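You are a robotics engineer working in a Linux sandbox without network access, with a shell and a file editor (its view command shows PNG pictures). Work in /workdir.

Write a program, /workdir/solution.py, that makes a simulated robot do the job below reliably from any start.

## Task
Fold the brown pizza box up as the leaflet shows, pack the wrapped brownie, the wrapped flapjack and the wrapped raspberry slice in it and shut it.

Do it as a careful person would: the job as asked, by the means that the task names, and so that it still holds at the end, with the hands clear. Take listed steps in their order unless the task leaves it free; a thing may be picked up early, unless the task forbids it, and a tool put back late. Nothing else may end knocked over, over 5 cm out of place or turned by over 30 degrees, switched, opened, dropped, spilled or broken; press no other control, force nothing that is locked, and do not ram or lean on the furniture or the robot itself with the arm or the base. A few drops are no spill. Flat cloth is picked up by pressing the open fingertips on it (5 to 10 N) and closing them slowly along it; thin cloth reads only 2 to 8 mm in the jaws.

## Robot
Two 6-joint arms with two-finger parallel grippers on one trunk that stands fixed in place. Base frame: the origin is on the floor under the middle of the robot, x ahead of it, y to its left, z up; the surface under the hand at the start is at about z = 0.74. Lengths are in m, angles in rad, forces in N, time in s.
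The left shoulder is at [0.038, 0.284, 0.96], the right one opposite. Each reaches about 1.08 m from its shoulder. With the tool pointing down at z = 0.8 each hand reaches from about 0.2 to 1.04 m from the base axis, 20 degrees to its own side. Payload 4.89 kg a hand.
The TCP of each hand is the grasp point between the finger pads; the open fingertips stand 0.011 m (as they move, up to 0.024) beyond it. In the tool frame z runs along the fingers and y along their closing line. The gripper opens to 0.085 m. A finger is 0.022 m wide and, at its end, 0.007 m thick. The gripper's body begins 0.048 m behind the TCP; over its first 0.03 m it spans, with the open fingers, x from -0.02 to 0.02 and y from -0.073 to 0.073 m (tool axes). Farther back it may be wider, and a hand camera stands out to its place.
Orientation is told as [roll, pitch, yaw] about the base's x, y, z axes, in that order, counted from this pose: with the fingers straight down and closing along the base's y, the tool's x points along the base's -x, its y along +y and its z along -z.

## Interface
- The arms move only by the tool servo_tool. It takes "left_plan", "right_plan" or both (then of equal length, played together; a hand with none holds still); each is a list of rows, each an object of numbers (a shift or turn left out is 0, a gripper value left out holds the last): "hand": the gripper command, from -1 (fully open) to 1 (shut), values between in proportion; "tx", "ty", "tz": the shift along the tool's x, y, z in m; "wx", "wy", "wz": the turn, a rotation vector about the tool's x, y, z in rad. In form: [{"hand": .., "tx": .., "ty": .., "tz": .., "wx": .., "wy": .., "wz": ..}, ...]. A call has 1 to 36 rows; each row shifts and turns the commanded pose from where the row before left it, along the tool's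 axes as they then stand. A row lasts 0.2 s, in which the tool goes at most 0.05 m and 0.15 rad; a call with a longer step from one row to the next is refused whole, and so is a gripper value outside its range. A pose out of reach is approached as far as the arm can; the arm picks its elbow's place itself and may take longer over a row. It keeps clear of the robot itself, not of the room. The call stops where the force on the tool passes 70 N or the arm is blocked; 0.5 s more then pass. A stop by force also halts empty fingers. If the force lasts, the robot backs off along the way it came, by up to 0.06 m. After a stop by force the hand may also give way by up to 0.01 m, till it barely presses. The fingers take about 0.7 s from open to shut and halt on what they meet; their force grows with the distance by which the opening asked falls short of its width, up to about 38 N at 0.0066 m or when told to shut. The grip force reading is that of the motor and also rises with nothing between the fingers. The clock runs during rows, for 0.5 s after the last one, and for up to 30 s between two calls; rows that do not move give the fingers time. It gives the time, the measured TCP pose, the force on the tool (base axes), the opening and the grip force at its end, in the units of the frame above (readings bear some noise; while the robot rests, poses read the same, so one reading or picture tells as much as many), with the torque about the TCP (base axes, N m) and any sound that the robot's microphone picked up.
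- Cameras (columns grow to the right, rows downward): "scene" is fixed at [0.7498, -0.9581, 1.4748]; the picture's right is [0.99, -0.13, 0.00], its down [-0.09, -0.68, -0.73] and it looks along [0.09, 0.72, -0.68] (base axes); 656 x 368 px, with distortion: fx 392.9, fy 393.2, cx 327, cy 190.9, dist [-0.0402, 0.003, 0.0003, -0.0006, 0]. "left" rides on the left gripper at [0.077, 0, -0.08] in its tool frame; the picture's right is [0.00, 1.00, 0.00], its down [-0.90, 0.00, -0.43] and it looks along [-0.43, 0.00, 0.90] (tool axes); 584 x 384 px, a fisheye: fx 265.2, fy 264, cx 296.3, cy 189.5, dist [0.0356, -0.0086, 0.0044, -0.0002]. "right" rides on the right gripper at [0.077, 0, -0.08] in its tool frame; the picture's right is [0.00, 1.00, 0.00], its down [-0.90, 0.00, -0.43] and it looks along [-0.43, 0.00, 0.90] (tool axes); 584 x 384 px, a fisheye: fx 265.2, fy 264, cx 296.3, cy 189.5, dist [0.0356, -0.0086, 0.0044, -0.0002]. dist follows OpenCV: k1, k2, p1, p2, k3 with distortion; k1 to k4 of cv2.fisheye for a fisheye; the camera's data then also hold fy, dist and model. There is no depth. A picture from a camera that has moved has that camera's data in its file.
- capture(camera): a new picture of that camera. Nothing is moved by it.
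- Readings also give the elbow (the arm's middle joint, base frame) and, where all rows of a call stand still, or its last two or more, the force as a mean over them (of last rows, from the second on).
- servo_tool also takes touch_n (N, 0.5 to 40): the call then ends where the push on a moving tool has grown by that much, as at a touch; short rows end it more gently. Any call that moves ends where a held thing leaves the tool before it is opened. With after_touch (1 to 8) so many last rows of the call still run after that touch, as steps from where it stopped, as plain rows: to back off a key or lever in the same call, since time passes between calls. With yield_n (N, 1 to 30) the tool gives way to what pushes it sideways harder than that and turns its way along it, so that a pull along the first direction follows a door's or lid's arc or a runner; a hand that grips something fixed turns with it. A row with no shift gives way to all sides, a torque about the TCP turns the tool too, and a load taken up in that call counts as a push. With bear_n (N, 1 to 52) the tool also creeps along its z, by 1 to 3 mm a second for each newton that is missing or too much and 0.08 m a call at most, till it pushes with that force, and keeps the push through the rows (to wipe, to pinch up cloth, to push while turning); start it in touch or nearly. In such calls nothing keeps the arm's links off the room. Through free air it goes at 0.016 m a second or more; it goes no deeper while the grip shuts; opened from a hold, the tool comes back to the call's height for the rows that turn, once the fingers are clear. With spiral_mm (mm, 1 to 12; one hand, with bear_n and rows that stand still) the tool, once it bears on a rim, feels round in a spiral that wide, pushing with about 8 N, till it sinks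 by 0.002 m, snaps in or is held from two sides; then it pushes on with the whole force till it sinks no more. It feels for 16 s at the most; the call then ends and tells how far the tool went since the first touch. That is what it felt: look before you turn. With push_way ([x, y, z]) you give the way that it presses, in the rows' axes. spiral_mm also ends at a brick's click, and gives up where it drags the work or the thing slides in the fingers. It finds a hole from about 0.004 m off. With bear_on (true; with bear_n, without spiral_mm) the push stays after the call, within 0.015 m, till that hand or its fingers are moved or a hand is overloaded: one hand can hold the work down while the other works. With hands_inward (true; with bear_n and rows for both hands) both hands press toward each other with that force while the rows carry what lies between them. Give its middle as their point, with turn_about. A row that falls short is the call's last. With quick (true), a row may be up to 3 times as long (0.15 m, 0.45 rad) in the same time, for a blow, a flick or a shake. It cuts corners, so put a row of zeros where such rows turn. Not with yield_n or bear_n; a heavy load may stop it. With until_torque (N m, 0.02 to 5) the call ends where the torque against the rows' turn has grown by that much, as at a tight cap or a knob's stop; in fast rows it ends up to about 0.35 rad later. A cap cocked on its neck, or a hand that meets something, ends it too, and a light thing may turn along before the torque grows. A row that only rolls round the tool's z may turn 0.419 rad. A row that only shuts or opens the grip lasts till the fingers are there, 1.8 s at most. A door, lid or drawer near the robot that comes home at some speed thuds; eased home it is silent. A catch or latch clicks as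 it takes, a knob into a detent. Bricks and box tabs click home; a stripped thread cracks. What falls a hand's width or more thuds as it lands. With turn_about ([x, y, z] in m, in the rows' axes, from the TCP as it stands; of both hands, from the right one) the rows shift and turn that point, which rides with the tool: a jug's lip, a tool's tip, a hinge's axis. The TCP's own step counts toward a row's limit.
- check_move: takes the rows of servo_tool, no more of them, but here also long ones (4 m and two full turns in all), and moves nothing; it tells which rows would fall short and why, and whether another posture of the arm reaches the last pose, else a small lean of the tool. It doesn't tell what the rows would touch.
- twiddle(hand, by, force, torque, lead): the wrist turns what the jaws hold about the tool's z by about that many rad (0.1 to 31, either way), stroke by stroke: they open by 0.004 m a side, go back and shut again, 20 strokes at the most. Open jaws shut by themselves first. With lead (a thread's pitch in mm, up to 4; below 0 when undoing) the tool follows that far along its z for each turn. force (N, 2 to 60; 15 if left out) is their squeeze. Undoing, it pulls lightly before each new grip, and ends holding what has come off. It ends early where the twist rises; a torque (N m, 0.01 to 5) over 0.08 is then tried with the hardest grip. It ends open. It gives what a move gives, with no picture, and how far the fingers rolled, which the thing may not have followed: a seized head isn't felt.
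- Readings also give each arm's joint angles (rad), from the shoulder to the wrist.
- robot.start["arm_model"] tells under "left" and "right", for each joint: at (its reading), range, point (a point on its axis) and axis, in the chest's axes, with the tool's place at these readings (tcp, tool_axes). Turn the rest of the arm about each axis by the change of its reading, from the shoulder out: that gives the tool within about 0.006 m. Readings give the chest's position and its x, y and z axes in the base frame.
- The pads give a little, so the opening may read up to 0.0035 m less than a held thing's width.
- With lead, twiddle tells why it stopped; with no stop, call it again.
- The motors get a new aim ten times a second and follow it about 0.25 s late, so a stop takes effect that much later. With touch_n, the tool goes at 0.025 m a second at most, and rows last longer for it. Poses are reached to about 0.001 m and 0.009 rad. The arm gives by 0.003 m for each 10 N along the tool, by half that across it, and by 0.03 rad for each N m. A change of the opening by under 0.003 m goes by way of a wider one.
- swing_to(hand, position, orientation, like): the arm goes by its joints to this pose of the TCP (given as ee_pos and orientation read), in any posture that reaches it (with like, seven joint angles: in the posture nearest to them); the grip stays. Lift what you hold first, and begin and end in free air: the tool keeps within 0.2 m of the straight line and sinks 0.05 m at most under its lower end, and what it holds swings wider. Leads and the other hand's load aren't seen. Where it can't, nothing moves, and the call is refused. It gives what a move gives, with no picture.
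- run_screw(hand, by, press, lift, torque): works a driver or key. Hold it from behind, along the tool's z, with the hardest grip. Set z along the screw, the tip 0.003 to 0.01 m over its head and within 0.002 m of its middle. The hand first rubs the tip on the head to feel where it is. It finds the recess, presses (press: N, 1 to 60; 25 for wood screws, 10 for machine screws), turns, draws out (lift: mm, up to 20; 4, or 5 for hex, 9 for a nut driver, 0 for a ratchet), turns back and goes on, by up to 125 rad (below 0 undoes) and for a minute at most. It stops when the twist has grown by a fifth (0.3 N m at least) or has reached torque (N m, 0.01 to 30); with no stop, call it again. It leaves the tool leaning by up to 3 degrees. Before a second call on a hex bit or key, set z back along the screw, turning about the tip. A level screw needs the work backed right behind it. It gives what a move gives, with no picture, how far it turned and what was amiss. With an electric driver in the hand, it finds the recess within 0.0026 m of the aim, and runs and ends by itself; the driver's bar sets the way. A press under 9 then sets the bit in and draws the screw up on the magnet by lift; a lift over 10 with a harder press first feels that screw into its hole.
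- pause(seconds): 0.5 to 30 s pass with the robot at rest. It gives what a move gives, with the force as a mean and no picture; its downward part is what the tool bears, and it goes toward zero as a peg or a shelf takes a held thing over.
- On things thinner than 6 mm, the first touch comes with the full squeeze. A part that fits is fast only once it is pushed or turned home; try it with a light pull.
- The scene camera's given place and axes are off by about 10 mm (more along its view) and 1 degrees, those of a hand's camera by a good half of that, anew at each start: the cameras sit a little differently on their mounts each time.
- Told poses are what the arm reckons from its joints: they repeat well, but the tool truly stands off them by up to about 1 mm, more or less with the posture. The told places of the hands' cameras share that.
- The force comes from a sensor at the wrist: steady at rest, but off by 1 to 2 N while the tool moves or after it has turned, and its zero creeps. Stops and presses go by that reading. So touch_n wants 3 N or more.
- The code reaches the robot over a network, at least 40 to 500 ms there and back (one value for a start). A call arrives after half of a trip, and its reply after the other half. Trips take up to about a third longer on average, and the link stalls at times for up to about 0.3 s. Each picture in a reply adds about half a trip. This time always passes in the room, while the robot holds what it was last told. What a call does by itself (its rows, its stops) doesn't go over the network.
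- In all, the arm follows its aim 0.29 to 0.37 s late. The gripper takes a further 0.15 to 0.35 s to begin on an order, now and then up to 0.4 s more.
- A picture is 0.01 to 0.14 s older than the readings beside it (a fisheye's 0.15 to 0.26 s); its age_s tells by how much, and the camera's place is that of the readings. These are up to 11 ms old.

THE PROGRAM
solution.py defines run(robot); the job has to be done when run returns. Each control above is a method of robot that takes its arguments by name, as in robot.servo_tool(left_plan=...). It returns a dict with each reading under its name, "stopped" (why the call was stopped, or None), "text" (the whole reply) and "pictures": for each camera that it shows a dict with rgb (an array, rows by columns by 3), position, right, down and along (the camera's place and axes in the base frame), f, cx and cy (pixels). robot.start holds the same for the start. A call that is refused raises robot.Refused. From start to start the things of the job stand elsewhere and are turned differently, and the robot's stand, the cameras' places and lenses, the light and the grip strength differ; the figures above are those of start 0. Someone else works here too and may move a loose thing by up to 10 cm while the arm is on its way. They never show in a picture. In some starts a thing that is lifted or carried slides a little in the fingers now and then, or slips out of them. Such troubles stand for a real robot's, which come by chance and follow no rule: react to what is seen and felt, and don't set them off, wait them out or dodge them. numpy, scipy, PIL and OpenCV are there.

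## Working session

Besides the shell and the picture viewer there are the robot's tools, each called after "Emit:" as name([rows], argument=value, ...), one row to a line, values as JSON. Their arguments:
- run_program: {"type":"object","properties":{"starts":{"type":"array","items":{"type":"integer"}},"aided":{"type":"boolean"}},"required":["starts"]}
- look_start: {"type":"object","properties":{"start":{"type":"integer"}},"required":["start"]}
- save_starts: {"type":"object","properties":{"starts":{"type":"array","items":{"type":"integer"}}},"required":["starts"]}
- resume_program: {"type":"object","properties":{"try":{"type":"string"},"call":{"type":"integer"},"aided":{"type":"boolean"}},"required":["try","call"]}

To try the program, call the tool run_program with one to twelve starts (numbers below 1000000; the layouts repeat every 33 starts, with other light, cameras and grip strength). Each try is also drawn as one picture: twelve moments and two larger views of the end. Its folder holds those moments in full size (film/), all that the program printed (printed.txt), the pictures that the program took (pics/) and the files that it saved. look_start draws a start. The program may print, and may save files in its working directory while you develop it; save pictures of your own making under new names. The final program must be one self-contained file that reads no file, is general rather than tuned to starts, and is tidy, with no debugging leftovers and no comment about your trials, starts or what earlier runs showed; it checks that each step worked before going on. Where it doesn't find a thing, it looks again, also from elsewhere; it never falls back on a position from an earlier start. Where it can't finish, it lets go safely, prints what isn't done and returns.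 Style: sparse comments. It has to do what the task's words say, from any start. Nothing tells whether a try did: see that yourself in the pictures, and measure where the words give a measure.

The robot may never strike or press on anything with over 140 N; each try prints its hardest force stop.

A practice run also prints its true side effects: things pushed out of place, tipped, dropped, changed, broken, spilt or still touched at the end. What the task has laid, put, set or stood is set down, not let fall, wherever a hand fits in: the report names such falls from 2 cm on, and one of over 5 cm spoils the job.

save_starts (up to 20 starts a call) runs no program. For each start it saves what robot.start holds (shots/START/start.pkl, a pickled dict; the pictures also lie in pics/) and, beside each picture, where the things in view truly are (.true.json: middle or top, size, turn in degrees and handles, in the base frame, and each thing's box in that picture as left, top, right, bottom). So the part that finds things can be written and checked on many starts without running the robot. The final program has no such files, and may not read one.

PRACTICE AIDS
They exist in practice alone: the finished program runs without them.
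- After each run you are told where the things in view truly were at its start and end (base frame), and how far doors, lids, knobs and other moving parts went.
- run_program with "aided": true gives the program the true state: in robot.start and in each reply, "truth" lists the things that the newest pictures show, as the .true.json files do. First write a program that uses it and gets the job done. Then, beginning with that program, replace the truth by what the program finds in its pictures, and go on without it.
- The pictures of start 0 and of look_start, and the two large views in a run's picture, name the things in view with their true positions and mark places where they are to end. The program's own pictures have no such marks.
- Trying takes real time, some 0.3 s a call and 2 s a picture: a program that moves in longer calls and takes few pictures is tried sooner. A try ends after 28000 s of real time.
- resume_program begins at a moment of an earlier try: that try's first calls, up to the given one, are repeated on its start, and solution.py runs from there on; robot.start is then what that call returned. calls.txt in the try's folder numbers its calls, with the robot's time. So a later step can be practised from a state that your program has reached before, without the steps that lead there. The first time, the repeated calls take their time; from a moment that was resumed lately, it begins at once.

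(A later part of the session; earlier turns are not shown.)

View /workdir/tmp/ov0.png

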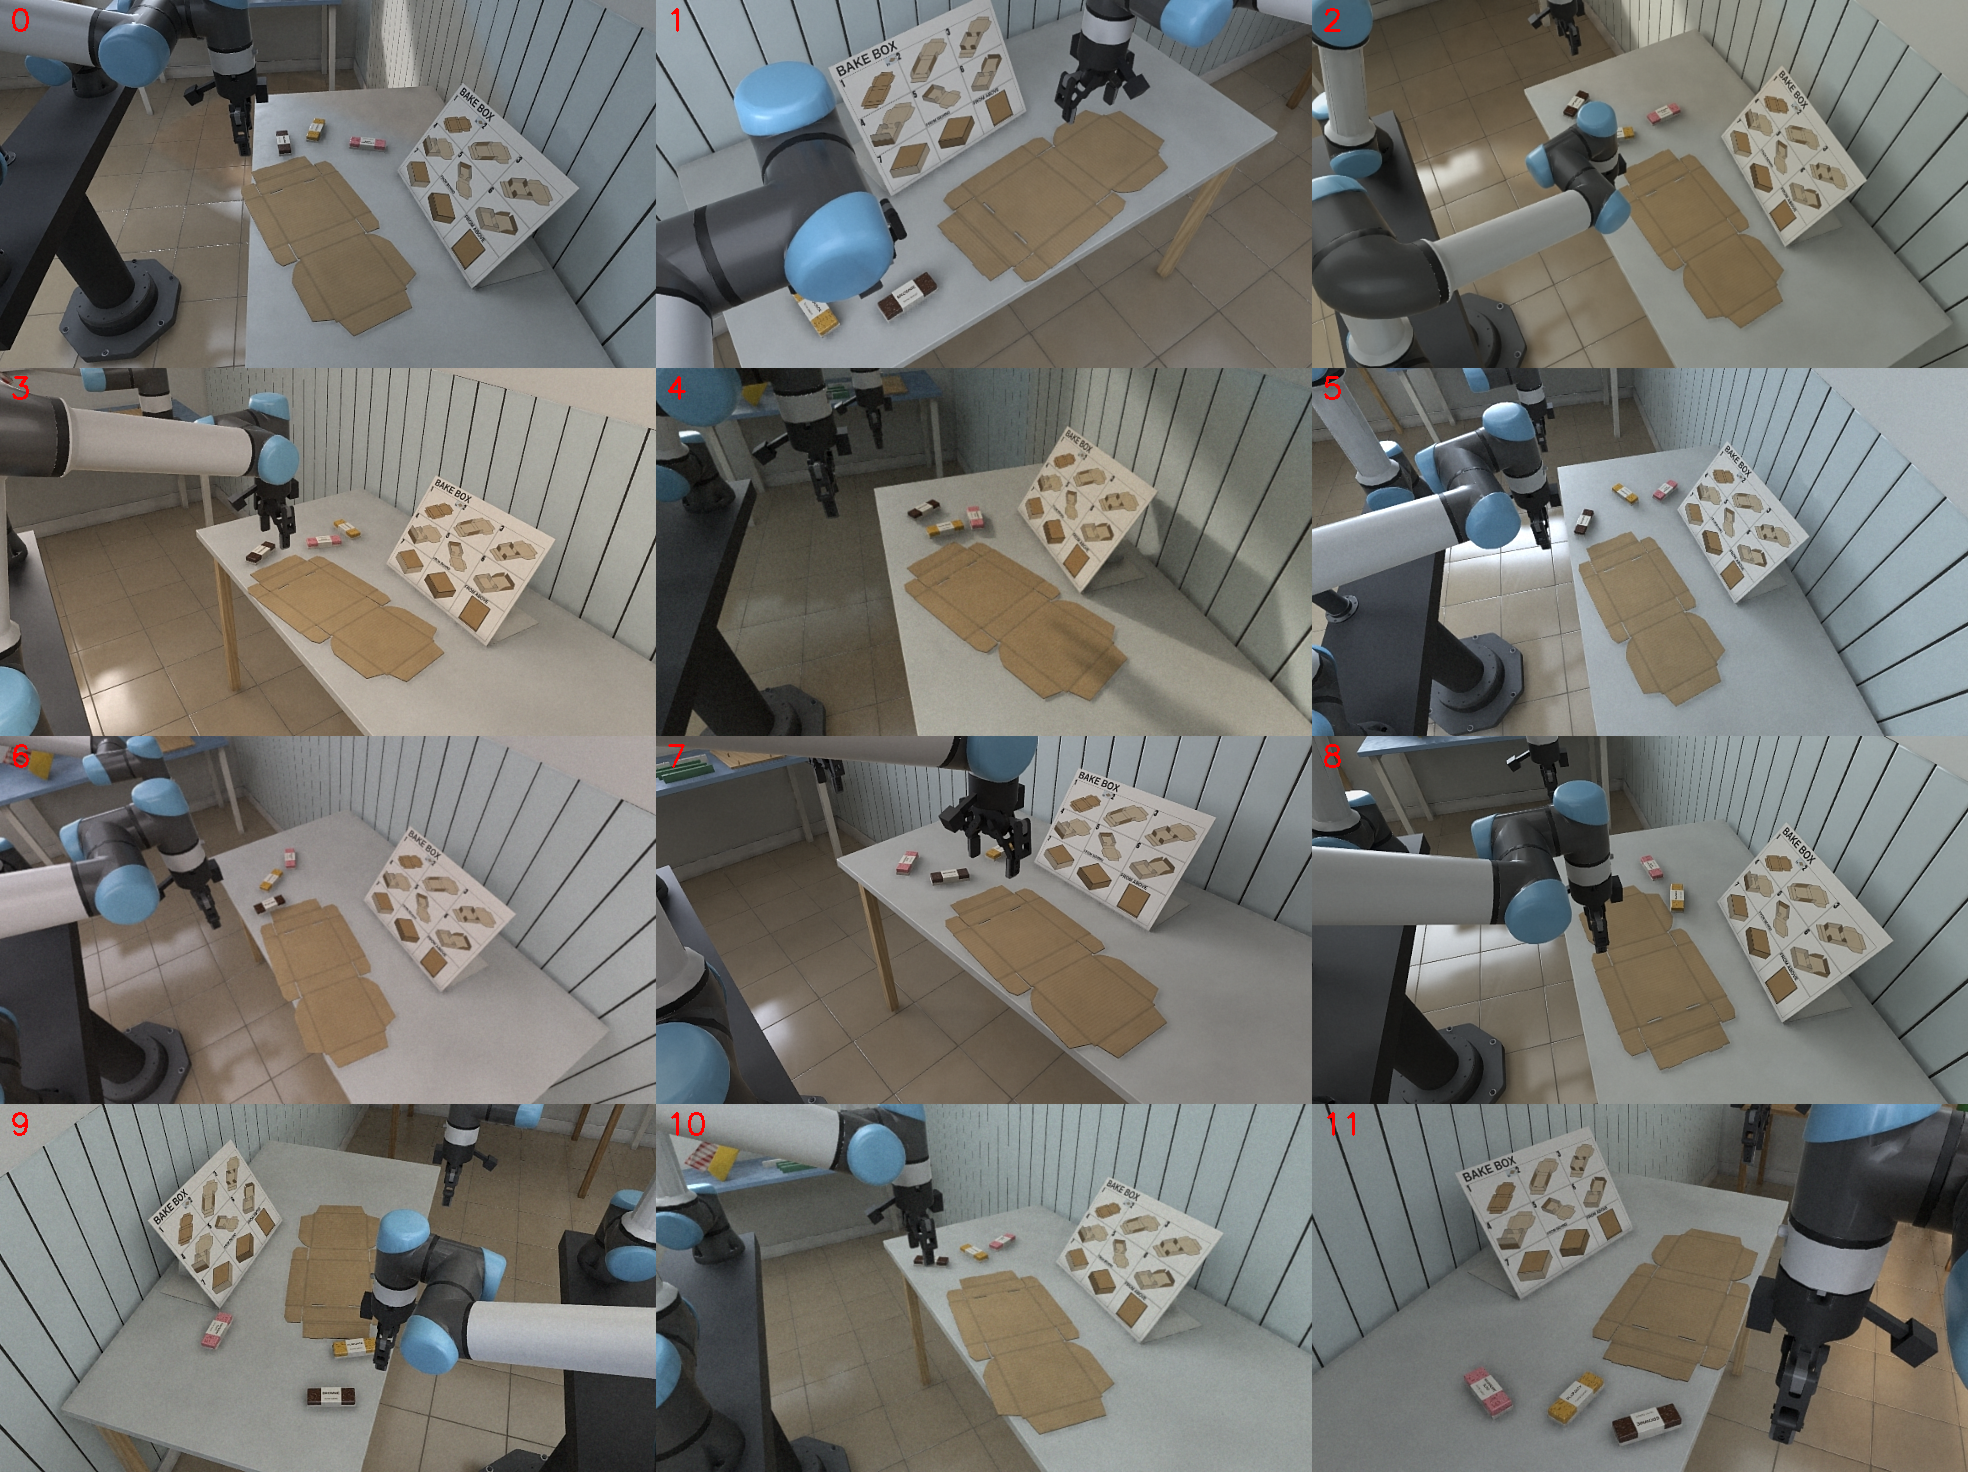

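View /workdir/tmp/ov12.png

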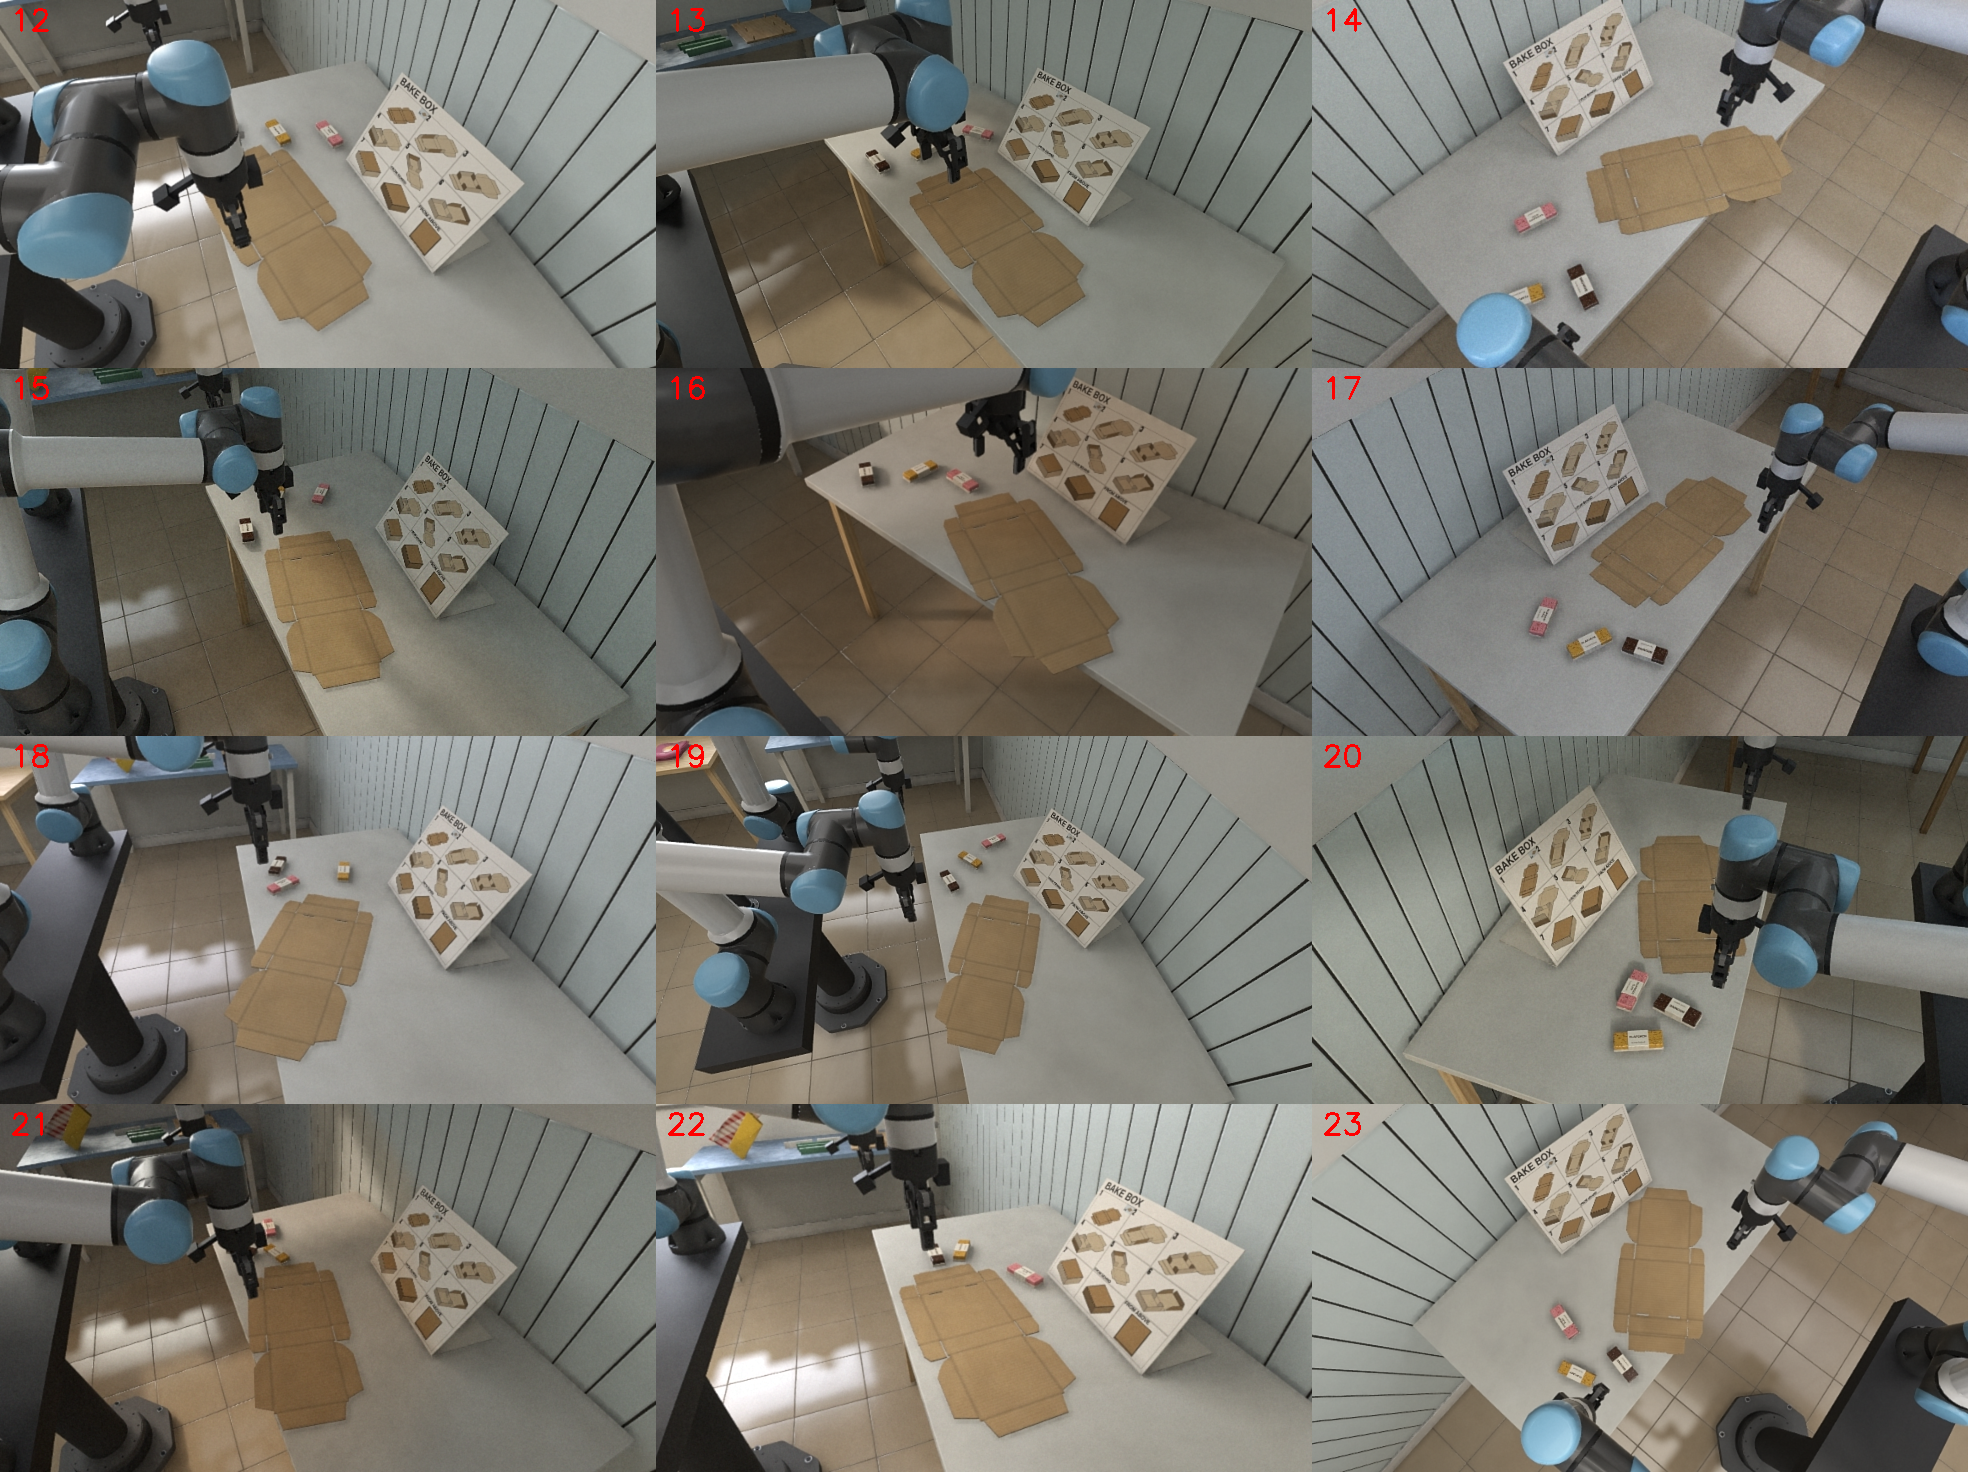

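View /workdir/tmp/ov24.png

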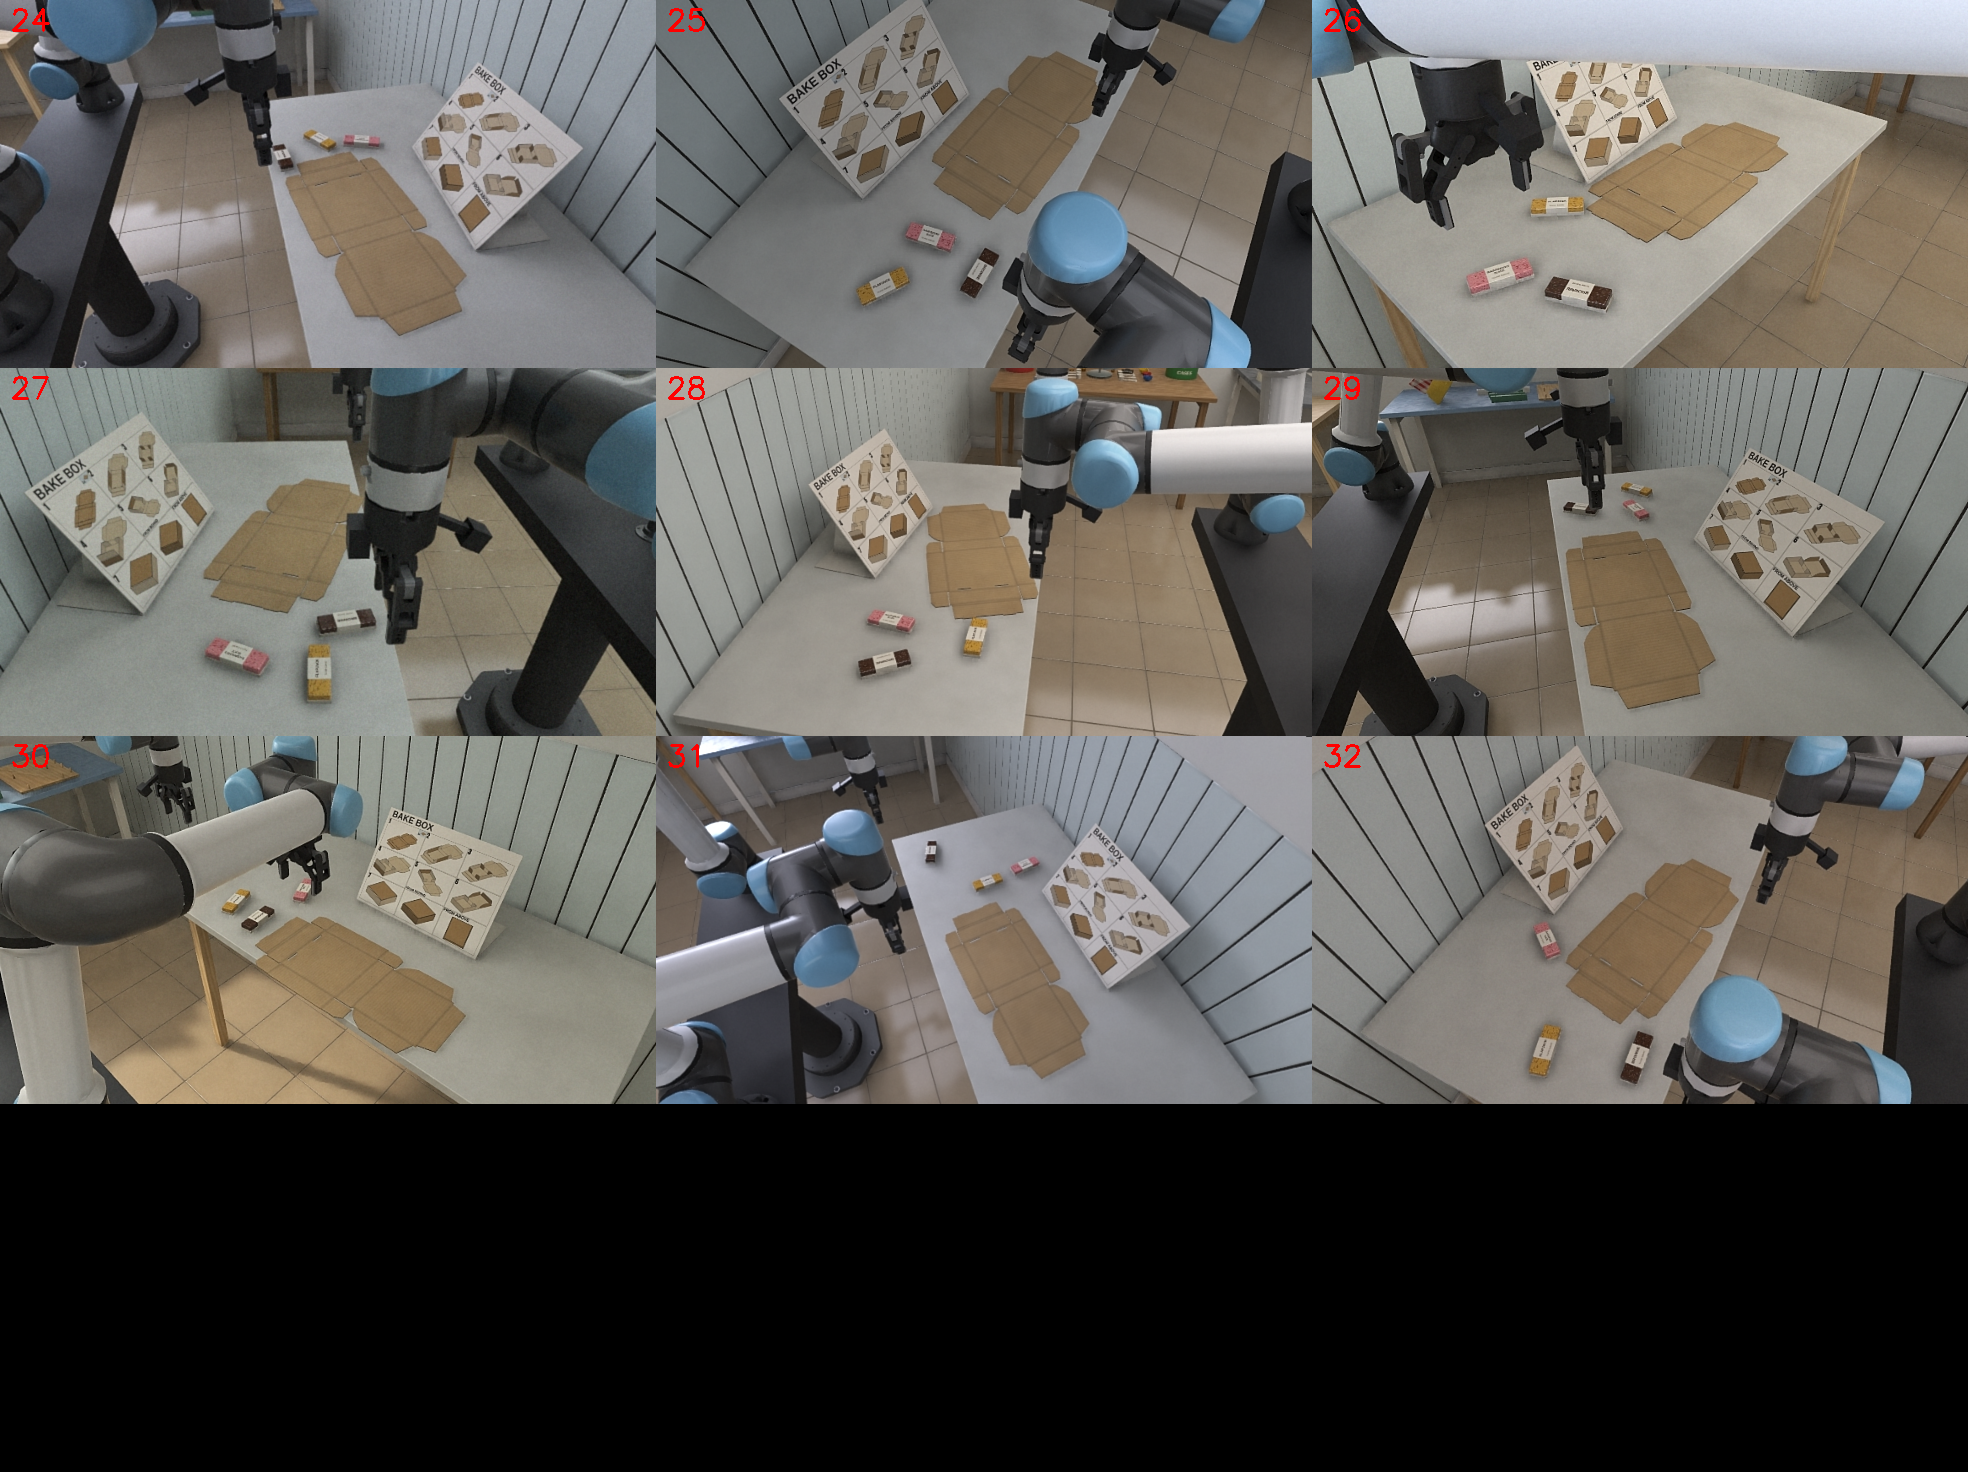

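```bash
cd /workdir; mkdir -p dev; cat > dev/lib0.py <<'E'
import numpy as np, cv2, pickle, time
from scipy.spatial.transform import Rotation as Rot
np.set_printoptions(precision=4, suppress=True, linewidth=160)
R0 = np.diag([-1., 1., -1.])
def rpy(r=0, p=0, y=0):
    return Rot.from_euler('xyz', [r, p, y]).as_matrix() @ R0
def to_rpy(R):
    return Rot.from_matrix(R @ R0).as_euler('xyz')
class Bot:
    def __init__(s, robot):
        s.r = robot; s.last = robot.start; s.cmd = {}
        for h in ('left', 'right'): s.sync(h)
    def pose(s, h):
        return np.array(s.last[h + '_ee_pos']), rpy(*s.last[h + '_orientation'])
    def sync(s, h): s.cmd[h] = s.pose(h)
    def rows(s, h, way, step=0.045, turn=0.14):
        p, R = s.pose(h); out = []
        for w in way:
            q, Q = np.array(w[0], float), w[1]
            rv = Rot.from_matrix(R.T @ Q).as_rotvec()
            n = max(1, int(np.ceil(max(np.linalg.norm(q - p) / step, np.linalg.norm(rv) / turn))))
            d = (q - p) / n
            for i in range(n):
                t = R.T @ d
                row = dict(zip(('tx', 'ty', 'tz', 'wx', 'wy', 'wz'), map(float, [*t, *(rv / n)])))
                if len(w) > 2 and w[2] is not None: row['hand'] = float(w[2])
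                out.append(row); R = R @ Rot.from_rotvec(rv / n).as_matrix()
            p = q
        return out
    def go(s, h, way, step=0.045, turn=0.14, **k):
        rows = s.rows(h, way, step, turn)
        for i in range(0, len(rows), 36):
            s.last = s.r.servo_tool(**{h + '_plan': rows[i:i + 36]}, **k)
            if s.last['stopped']: print('stopped', s.last['stopped']); break
        return s.last
    def shot(s, c, name):
        r = s.r.capture(camera=c); p = r['pictures'][c]
        pickle.dump(p, open(name + '.pkl', 'wb'))
        cv2.imwrite(name + '.png', p['rgb'][..., ::-1]); return p
E
cat > dev/e1.py <<'E'
def run(robot):
    b = Bot(robot)
    print([k for k in dir(robot) if k[0]!='_'])
    t0=time.time()
    r=b.go('right', [([0.80,-0.22,1.0], rpy(0,0,0))])
    print(r['text'], r.keys(), r.get('pictures',{}).keys(), time.time()-t0)
    b.shot('right','a0'); print(time.time()-t0)
    for i,(p,pit) in enumerate([([0.92,-0.22,0.93],-0.6),([0.98,-0.26,0.88],-0.6),([0.98,-0.15,0.88],-0.6),([1.03,-0.26,0.95],-0.6),([1.03,-0.15,0.95],-0.6)]):
        r=b.go('right', [(p, rpy(0,pit,0))], touch_n=None) if False else b.go('right', [(p, rpy(0,pit,0))])
        print(r['right_ee_pos'], r['right_orientation'], r['right_ft_force'])
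        b.shot('right','l%d'%i)
        if i==0: break
    r=b.go('right', [([0.78,-0.22,1.0], rpy(0,0,0))])
    for i,p in enumerate([[0.74,-0.12,0.86],[0.78,-0.27,0.86],[0.84,-0.47,0.86]]):
        r=b.go('right', [(p, rpy(0,0.4,0.35))])
        b.shot('right','b%d'%i)
E
cat dev/lib0.py dev/e1.py > solution.py
```

```text
(no output)
```

Emit:
run_program(starts=[0], aided=true)

```text
start 0: the program ran to its end; ended at 14 s after 11 calls; force stops 0; side effects: none; picture: runs/003_start0/film.png
truly, at the start (base frame, m): brown pizza box middle [0.78, -0.224, 0.741], turned -160.0 degrees; wrapped brownie middle [0.728, 0.062, 0.751], turned -86.0 degrees; brown pizza box inside top [0.78, -0.226, 0.743], turned -160.0 degrees; wrapped flapjack middle [0.837, 0.121, 0.751], turned -109.0 degrees; wrapped raspberry slice middle [0.991, 0.023, 0.751], turned 163.0 degrees; brown pizza box right side middle [0.67, -0.265, 0.741], turned to 0.0 degrees (shut 90.0, open 0.0); brown pizza box right back ear middle [0.712, -0.379, 0.741], turned to 0.0 degrees (shut 90.0, open 0.0); brown pizza box right front ear middle [0.627, -0.15, 0.741], turned to -0.0 degrees (shut 90.0, open 0.0); brown pizza box back wall middle [0.822, -0.339, 0.741], turned to -0.0 degrees (shut 90.0, open 0.0); brown pizza box front wall middle [0.737, -0.11, 0.741], turned to -0.0 degrees (shut 90.0, open 0.0); brown pizza box right lid wing middle [0.763, -0.489, 0.741], turned to 0.0 degrees (shut 90.0, open 0.0); brown pizza box wall top middle [0.727, -0.083, 0.741], turned to -0.0 degrees (shut 90.0, open 0.0); brown pizza box lid middle [0.863, -0.449, 0.741], turned to 0.0 degrees (shut 90.0, open 0.0); brown pizza box inner wall middle [0.717, -0.056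, 0.741], turned to 0.0 degrees (shut 90.0, open 0.0); brown pizza box left side middle [0.89, -0.184, 0.741], turned to 0.0 degrees (shut 90.0, open 0.0); brown pizza box left back ear middle [0.932, -0.298, 0.741], turned to 0.0 degrees (shut 90.0, open 0.0)
truly, at the end (base frame, m): brown pizza box middle [0.78, -0.224, 0.741], turned -160.0 degrees; wrapped brownie middle [0.728, 0.062, 0.751], turned -86.0 degrees; brown pizza box inside top [0.78, -0.226, 0.743], turned -160.0 degrees; wrapped flapjack middle [0.837, 0.121, 0.751], turned -109.0 degrees; wrapped raspberry slice middle [0.991, 0.023, 0.751], turned 163.0 degrees; brown pizza box lid middle [0.863, -0.449, 0.741], turned to 0.0 degrees (shut 90.0, open 0.0); brown pizza box right lid wing middle [0.763, -0.489, 0.741], turned to 0.0 degrees (shut 90.0, open 0.0); brown pizza box lid flap middle [0.902, -0.554, 0.741], turned to 0.0 degrees (shut 90.0, open 0.0); brown pizza box back wall middle [0.822, -0.339, 0.741], turned to -0.0 degrees (shut 90.0, open 0.0); brown pizza box left lid wing middle [0.964, -0.415, 0.741], turned to 0.0 degrees (shut 90.0, open 0.0); brown pizza box right back ear middle [0.712, -0.379, 0.741], turned to 0.0 degrees (shut 90.0, open 0.0); brown pizza box left back ear middle [0.932, -0.298, 0.741], turned to 0.0 degrees (shut 90.0, open 0.0); brown pizza box right side middle [0.67, -0.265, 0.741], turned to 0.0 degrees (shut 90.0, open 0.0); brown pizza box left side middle [0.89, -0.184, 0.741], turned to 0.0 degrees (shut 90.0, open 0.0); box leaflet middle [1.18, -0.302, 0.873], turned -81.0 degrees; brown pizza box front wall middle [0.737, -0.11, 0.741], turned to -0.0 degrees (shut 90.0, open 0.0)
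truly, parts that move: brown pizza box right side turns from 90 (shut) to 0 (open) degrees: 0 at the start, 0 to 0 on the way, 0 at the end; brown pizza box right back ear turns from 90 (shut) to 0 (open) degrees: 0 at the start, 0 to 0 on the way, 0 at the end; brown pizza box right front ear turns from 90 (shut) to 0 (open) degrees: -0 at the start, -0 to -0 on the way, -0 at the end; brown pizza box back wall turns from 90 (shut) to 0 (open) degrees: -0 at the start, -0 to -0 on the way, -0 at the end; brown pizza box front wall turns from 90 (shut) to 0 (open) degrees: -0 at the start, -0 to -0 on the way, -0 at the end; brown pizza box right lid wing turns from 90 (shut) to 0 (open) degrees: 0 at the start, 0 to 0 on the way, 0 at the end; brown pizza box wall top turns from 90 (shut) to 0 (open) degrees: -0 at the start, -0 to -0 on the way, -0 at the end; brown pizza box lid turns from 90 (shut) to 0 (open) degrees: 0 at the start, 0 to 0 on the way, 0 at the end
['Refused', 'start']
t: 1.7
left_ee_pos: [0.5203, 0.2084, 1.0625]
left_orientation: [0.0, 0.0, 0.0]
left_ft_force: [-0.2, -0.3, -0.1]
left_moment: [0.04, -0.02, 0.02]
left_grip_width: 0.0851
left_grasp_force: 0.0
left_joint angles: [0.164, 0.012, 0.0, 1.765, 1.778, 1.571, 0.164]
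left_elbow: [0.0641, 0.412, 1.3851]
right_ee_pos: [0.7993, -0.2188, 0.9998]
right_orientation: [-0.004, 0.002, 0.0]
right_ft_force: [-0.2, 0.3, 0.1]
right_moment: [-0.05, -0.06, 0.01]
right_grip_width: 0.0851
right_grasp_force: 0.1
right_joint angles: [0.091, 0.677, 0.0, 1.021, 1.696, 1.573, 0.091]
right_elbow: [0.324, -0.389, 1.2912]
right joints allow a turn about the tool's z of: [2.967, -3.142]
chest position: [0.0002, 0.0, 0.96]
chest axes: [[1.0, 0.0001, 0.0], [-0.0001, 1.0, -0.0001], [0.0, 0.0001, 1.0]] dict_keys(['stopped', 'text', 't', 'left_ee_pos', 'left_orientation', 'left_ft_force', 'left_moment', 'left_grip_width', 'left_grasp_force', 'left_joint angles', 'left_elbow', 'right_ee_pos', 'right_orientation', 'right_ft_force', 'right_moment', 'right_grip_width', 'right_grasp_force', 'right_joint angles', 'right_elbow', "right joints allow a turn about the tool's z of", 'chest position', 'chest axes', 'truth', 'pictures']) dict_keys([]) 1.4429435729980469
3.3703982830047607
[0.9206, -0.221, 0.9304] [0.005, -0.599, -0.002] [1.7, 2.8, 0.9]
```

```bash
cd /workdir; ls runs/003_start0 runs/003_start0/*/; cat runs/003_start0/calls.txt; cat > mont.py <<'E'
import sys,cv2,numpy as np
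# mont.py out cols scale files...
out,cols,sc=sys.argv[1],int(sys.argv[2]),float(sys.argv[3])
ims=[]
for f in sys.argv[4:]:
    i=cv2.imread(f)
    i=cv2.resize(i,None,fx=sc,fy=sc,interpolation=cv2.INTER_CUBIC if sc>1 else cv2.INTER_AREA)
    cv2.putText(i,f.split('/')[-1][:-4],(5,18),0,0.55,(0,255,255),1); ims.append(i)
H=max(i.shape[0] for i in ims);W=max(i.shape[1] for i in ims)
ims=[np.pad(i,((0,H-i.shape[0]),(0,W-i.shape[1]),(0,0))) for i in ims]
while len(ims)%cols: ims.append(ims[0]*0)
cv2.imwrite(out,np.vstack([np.hstack(ims[i:i+cols]) for i in range(0,len(ims),cols)]))
E
cd runs/003_start0; python3 ../../mont.py ../../tmp/m.png 2 1.5 l0.png b0.png b1.png b2.png
```

```text
runs/003_start0:
a0.pkl
a0.png
b0.pkl
b0.png
b1.pkl
b1.png
b2.pkl
b2.png
calls.txt
film
film.png
l0.pkl
l0.png
pics
printed.txt
solution.py

runs/003_start0/film/:
00_0s.png
01_0s.png
02_7s.png
03_7s.png
04_7s.png
05_7s.png
06_14s.png
07_14s.png
08_14s.png
09_14s.png
10_14s.png
11_14s.png

runs/003_start0/pics/:
000_left.json
000_left.png
000_right.json
000_right.png
000_scene.json
000_scene.png
002_right.json
002_right.png
004_right.json
004_right.png
008_right.json
008_right.png
010_right.json
010_right.png
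013_right.json
013_right.png
1 1.7 s servo_tool
2 2.0 s capture
3 4.2 s servo_tool
4 4.6 s capture
5 6.8 s servo_tool
6 8.6 s servo_tool
7 8.9 s capture
8 10.9 s servo_tool
9 11.3 s capture
10 13.5 s servo_tool
11 13.8 s capture
```

View /workdir/tmp/m.png

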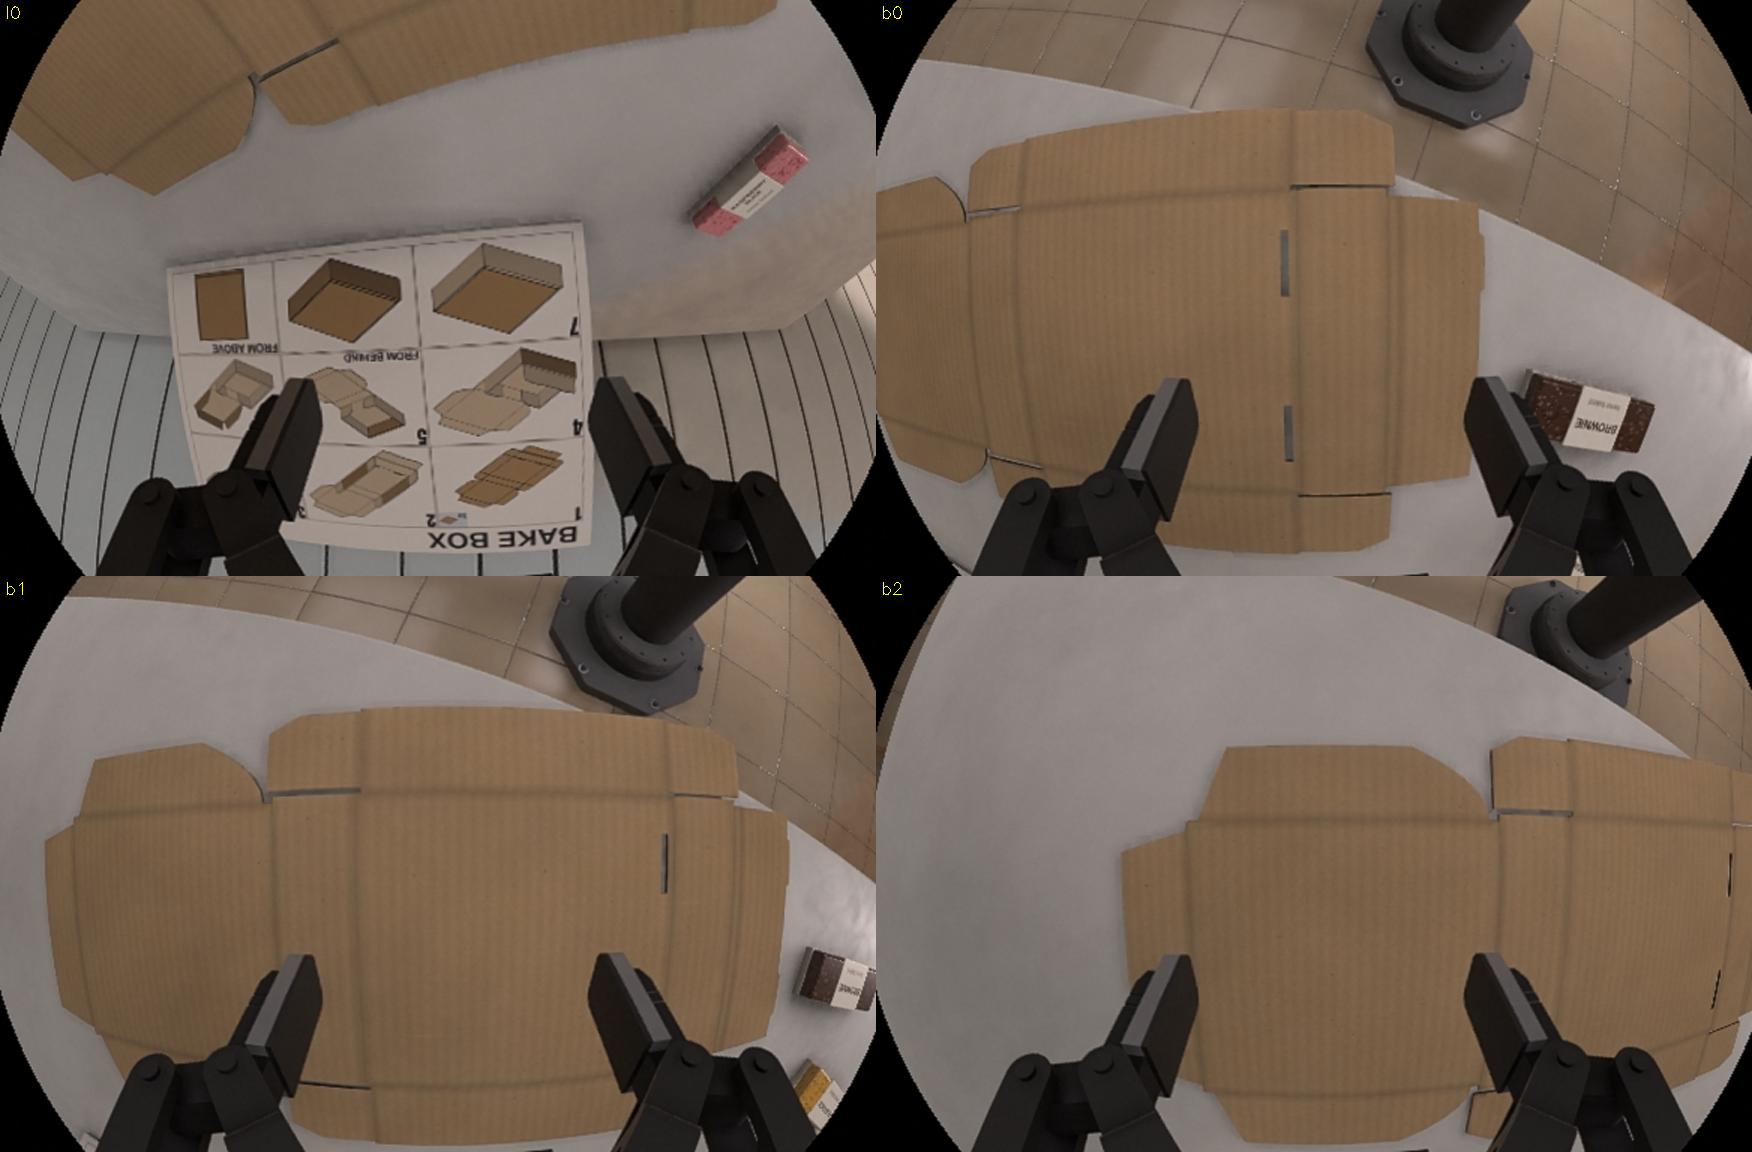

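```bash
cd /workdir; cat > dev/e1.py <<'E'
def run(robot):
    b = Bot(robot)
    r=b.go('right', [([0.90,-0.26,1.0], rpy(0,-0.6,-0.15))])
    c=np.array([1.18,-0.302,0.873]); a=-0.157
    ex=np.array([np.cos(a),np.sin(a),0]); ey=np.array([-np.sin(a),np.cos(a),0]); ez=np.array([0,0,1.])
    i=0
    for dx,dz in [(-0.13,-0.02),(-0.10,0.06),(-0.05,0.13)][::-1]:
        for dy in [-0.12,0,0.12]:
            p=c+ex*dx+ez*dz+ey*dy
            r=b.go('right', [(p, rpy(0,-0.7,a))], touch_n=None) if 0 else b.go('right', [(p, rpy(0,-0.7,a))])
            print(p,r['right_ee_pos'], r['right_orientation'], r['right_ft_force'])
            b.shot('right','l%d'%i); i+=1
    print([t for t in b.r.capture(camera='right')['truth'] if 'leaf' in t['name']])
    r=b.go('right', [([0.90,-0.26,1.0], rpy(0,-0.6,-0.15))])
    b.go('right', [([0.80,-0.3,1.1], rpy(0,0.3,0.35))])
    r=b.r.capture(camera='right')
    pickle.dump(r,open('full.pkl','wb'))
    for t in r['truth']: print(t)
E
cat dev/lib0.py dev/e1.py > solution.py
```

```text
(no output)
```

Emit:
run_program(starts=[0], aided=true)

```text
start 0: the program ran to its end; ended at 30 s after 23 calls; force stops 0; side effects: none; picture: runs/004_start0/film.png
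truly, at the start (base frame, m): brown pizza box middle [0.78, -0.224, 0.741], turned -160.0 degrees; wrapped brownie middle [0.728, 0.062, 0.751], turned -86.0 degrees; brown pizza box inside top [0.78, -0.226, 0.743], turned -160.0 degrees; wrapped flapjack middle [0.837, 0.121, 0.751], turned -109.0 degrees; wrapped raspberry slice middle [0.991, 0.023, 0.751], turned 163.0 degrees; brown pizza box right side middle [0.67, -0.265, 0.741], turned to 0.0 degrees (shut 90.0, open 0.0); brown pizza box right back ear middle [0.712, -0.379, 0.741], turned to 0.0 degrees (shut 90.0, open 0.0); brown pizza box right front ear middle [0.627, -0.15, 0.741], turned to -0.0 degrees (shut 90.0, open 0.0); brown pizza box back wall middle [0.822, -0.339, 0.741], turned to -0.0 degrees (shut 90.0, open 0.0); brown pizza box front wall middle [0.737, -0.11, 0.741], turned to -0.0 degrees (shut 90.0, open 0.0); brown pizza box right lid wing middle [0.763, -0.489, 0.741], turned to 0.0 degrees (shut 90.0, open 0.0); brown pizza box wall top middle [0.727, -0.083, 0.741], turned to -0.0 degrees (shut 90.0, open 0.0); brown pizza box lid middle [0.863, -0.449, 0.741], turned to 0.0 degrees (shut 90.0, open 0.0); brown pizza box inner wall middle [0.717, -0.056, 0.741], turned to 0.0 degrees (shut 90.0, open 0.0); brown pizza box left side middle [0.89, -0.184, 0.741], turned to 0.0 degrees (shut 90.0, open 0.0); brown pizza box left back ear middle [0.932, -0.298, 0.741], turned to 0.0 degrees (shut 90.0, open 0.0)
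truly, at the end (base frame, m): brown pizza box middle [0.78, -0.224, 0.741], turned -160.0 degrees; wrapped brownie middle [0.728, 0.062, 0.751], turned -86.0 degrees; brown pizza box inside top [0.78, -0.226, 0.743], turned -160.0 degrees; wrapped flapjack middle [0.837, 0.121, 0.751], turned -109.0 degrees; wrapped raspberry slice middle [0.991, 0.023, 0.751], turned 163.0 degrees; brown pizza box back wall middle [0.822, -0.339, 0.741], turned to -0.0 degrees (shut 90.0, open 0.0); brown pizza box right back ear middle [0.712, -0.379, 0.741], turned to 0.0 degrees (shut 90.0, open 0.0); brown pizza box left back ear middle [0.932, -0.298, 0.741], turned to 0.0 degrees (shut 90.0, open 0.0); brown pizza box right side middle [0.67, -0.265, 0.741], turned to 0.0 degrees (shut 90.0, open 0.0); brown pizza box left side middle [0.89, -0.184, 0.741], turned to 0.0 degrees (shut 90.0, open 0.0); brown pizza box lid middle [0.863, -0.449, 0.741], turned to 0.0 degrees (shut 90.0, open 0.0); brown pizza box right lid wing middle [0.763, -0.489, 0.741], turned to 0.0 degrees (shut 90.0, open 0.0); brown pizza box front wall middle [0.737, -0.11, 0.741], turned to -0.0 degrees (shut 90.0, open 0.0); brown pizza box left lid wing middle [0.964, -0.415, 0.741], turned to 0.0 degrees (shut 90.0, open 0.0); brown pizza box right front ear middle [0.627, -0.15, 0.741], turned to -0.0 degrees (shut 90.0, open 0.0); brown pizza box wall top middle [0.727, -0.083, 0.741], turned to -0.0 degrees (shut 90.0, open 0.0)
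truly, parts that move: brown pizza box right side turns from 90 (shut) to 0 (open) degrees: 0 at the start, 0 to 0 on the way, 0 at the end; brown pizza box right back ear turns from 90 (shut) to 0 (open) degrees: 0 at the start, 0 to 0 on the way, 0 at the end; brown pizza box right front ear turns from 90 (shut) to 0 (open) degrees: -0 at the start, -0 to -0 on the way, -0 at the end; brown pizza box back wall turns from 90 (shut) to 0 (open) degrees: -0 at the start, -0 to -0 on the way, -0 at the end; brown pizza box front wall turns from 90 (shut) to 0 (open) degrees: -0 at the start, -0 to -0 on the way, -0 at the end; brown pizza box right lid wing turns from 90 (shut) to 0 (open) degrees: 0 at the start, 0 to 0 on the way, 0 at the end; brown pizza box wall top turns from 90 (shut) to 0 (open) degrees: -0 at the start, -0 to -0 on the way, -0 at the end; brown pizza box lid turns from 90 (shut) to 0 (open) degrees: 0 at the start, 0 to 0 on the way, 0 at the end
 0.022], 'yaw': -109.0, 'tilt': 0, 'foot_top_z': [0.74, 0.762]}
{'name': 'wrapped raspberry slice', 'centre': [0.991, 0.023, 0.751], 'size': [0.112, 0.04, 0.022], 'yaw': 163.0, 'tilt': 0, 'foot_top_z': [0.74, 0.762]}
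{'name': 'brown pizza box back wall', 'centre': [0.822, -0.339, 0.741], 'moves': 'turns', 'axis': [-0.94, -0.35, 0.0], 'pivot': [0.813, -0.315, 0.741], 'now': -0.0, 'shut_open': [90.0, 0.0]}
{'name': 'brown pizza box right back ear', 'centre': [0.712, -0.379, 0.741], 'handles': [[0.724, -0.398, 0.741]], 'moves': 'turns', 'axis': [-0.94, -0.35, 0.0], 'pivot': [0.702, -0.353, 0.741], 'now': 0.0, 'shut_open': [90.0, 0.0]}
{'name': 'brown pizza box left back ear', 'centre': [0.932, -0.298, 0.741], 'handles': [[0.93, -0.322, 0.741]], 'moves': 'turns', 'axis': [-0.94, -0.35, 0.0], 'pivot': [0.922, -0.271, 0.741], 'now': 0.0, 'shut_open': [90.0, 0.0]}
{'name': 'brown pizza box right side', 'centre': [0.67, -0.265, 0.741], 'moves': 'turns', 'axis': [-0.35, 0.94, 0.0], 'pivot': [0.694, -0.256, 0.741], 'now': 0.0, 'shut_open': [90.0, 0.0]}
{'name': 'brown pizza box left side', 'centre': [0.89, -0.184, 0.741], 'moves': 'turns', 'axis': [0.35, -0.94, 0.0], 'pivot': [0.866, -0.193, 0.741], 'now': 0.0, 'shut_open': [90.0, 0.0]}
{'name': 'brown pizza box lid', 'centre': [0.863, -0.449, 0.741], 'moves': 'turns', 'axis': [-0.94, -0.35, 0.0], 'pivot': [0.831, -0.363, 0.741], 'now': 0.0, 'shut_open': [90.0, 0.0]}
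{'name': 'brown pizza box right lid wing', 'centre': [0.763, -0.489, 0.741], 'handles': [[0.754, -0.505, 0.741]], 'moves': 'turns', 'axis': [-0.35, 0.94, 0.0], 'pivot': [0.781, -0.479, 0.741], 'now': 0.0, 'shut_open': [90.0, 0.0]}
{'name': 'brown pizza box front wall', 'centre': [0.737, -0.11, 0.741], 'moves': 'turns', 'axis': [0.94, 0.35, 0.0], 'pivot': [0.746, -0.134, 0.741], 'now': -0.0, 'shut_open': [90.0, 0.0]}
{'name': 'brown pizza box left lid wing', 'centre': [0.964, -0.415, 0.741], 'handles': [[0.982, -0.421, 0.741]], 'moves': 'turns', 'axis': [0.35, -0.94, 0.0], 'pivot': [0.944, -0.419, 0.741], 'now': 0.0, 'shut_open': [90.0, 0.0]}
{'name': 'brown pizza box right front ear', 'centre': [0.627, -0.15, 0.741], 'handles': [[0.624, -0.127, 0.741]], 'moves': 'turns', 'axis': [0.94, 0.35, 0.0], 'pivot': [0.637, -0.178, 0.741], 'now': -0.0, 'shut_open': [90.0, 0.0]}
{'name': 'brown pizza box wall top', 'centre': [0.727, -0.083, 0.741], 'moves': 'turns', 'axis': [0.94, 0.35, 0.0], 'pivot': [0.729, -0.086, 0.741], 'now': -0.0, 'shut_open': [90.0, 0.0]}
```

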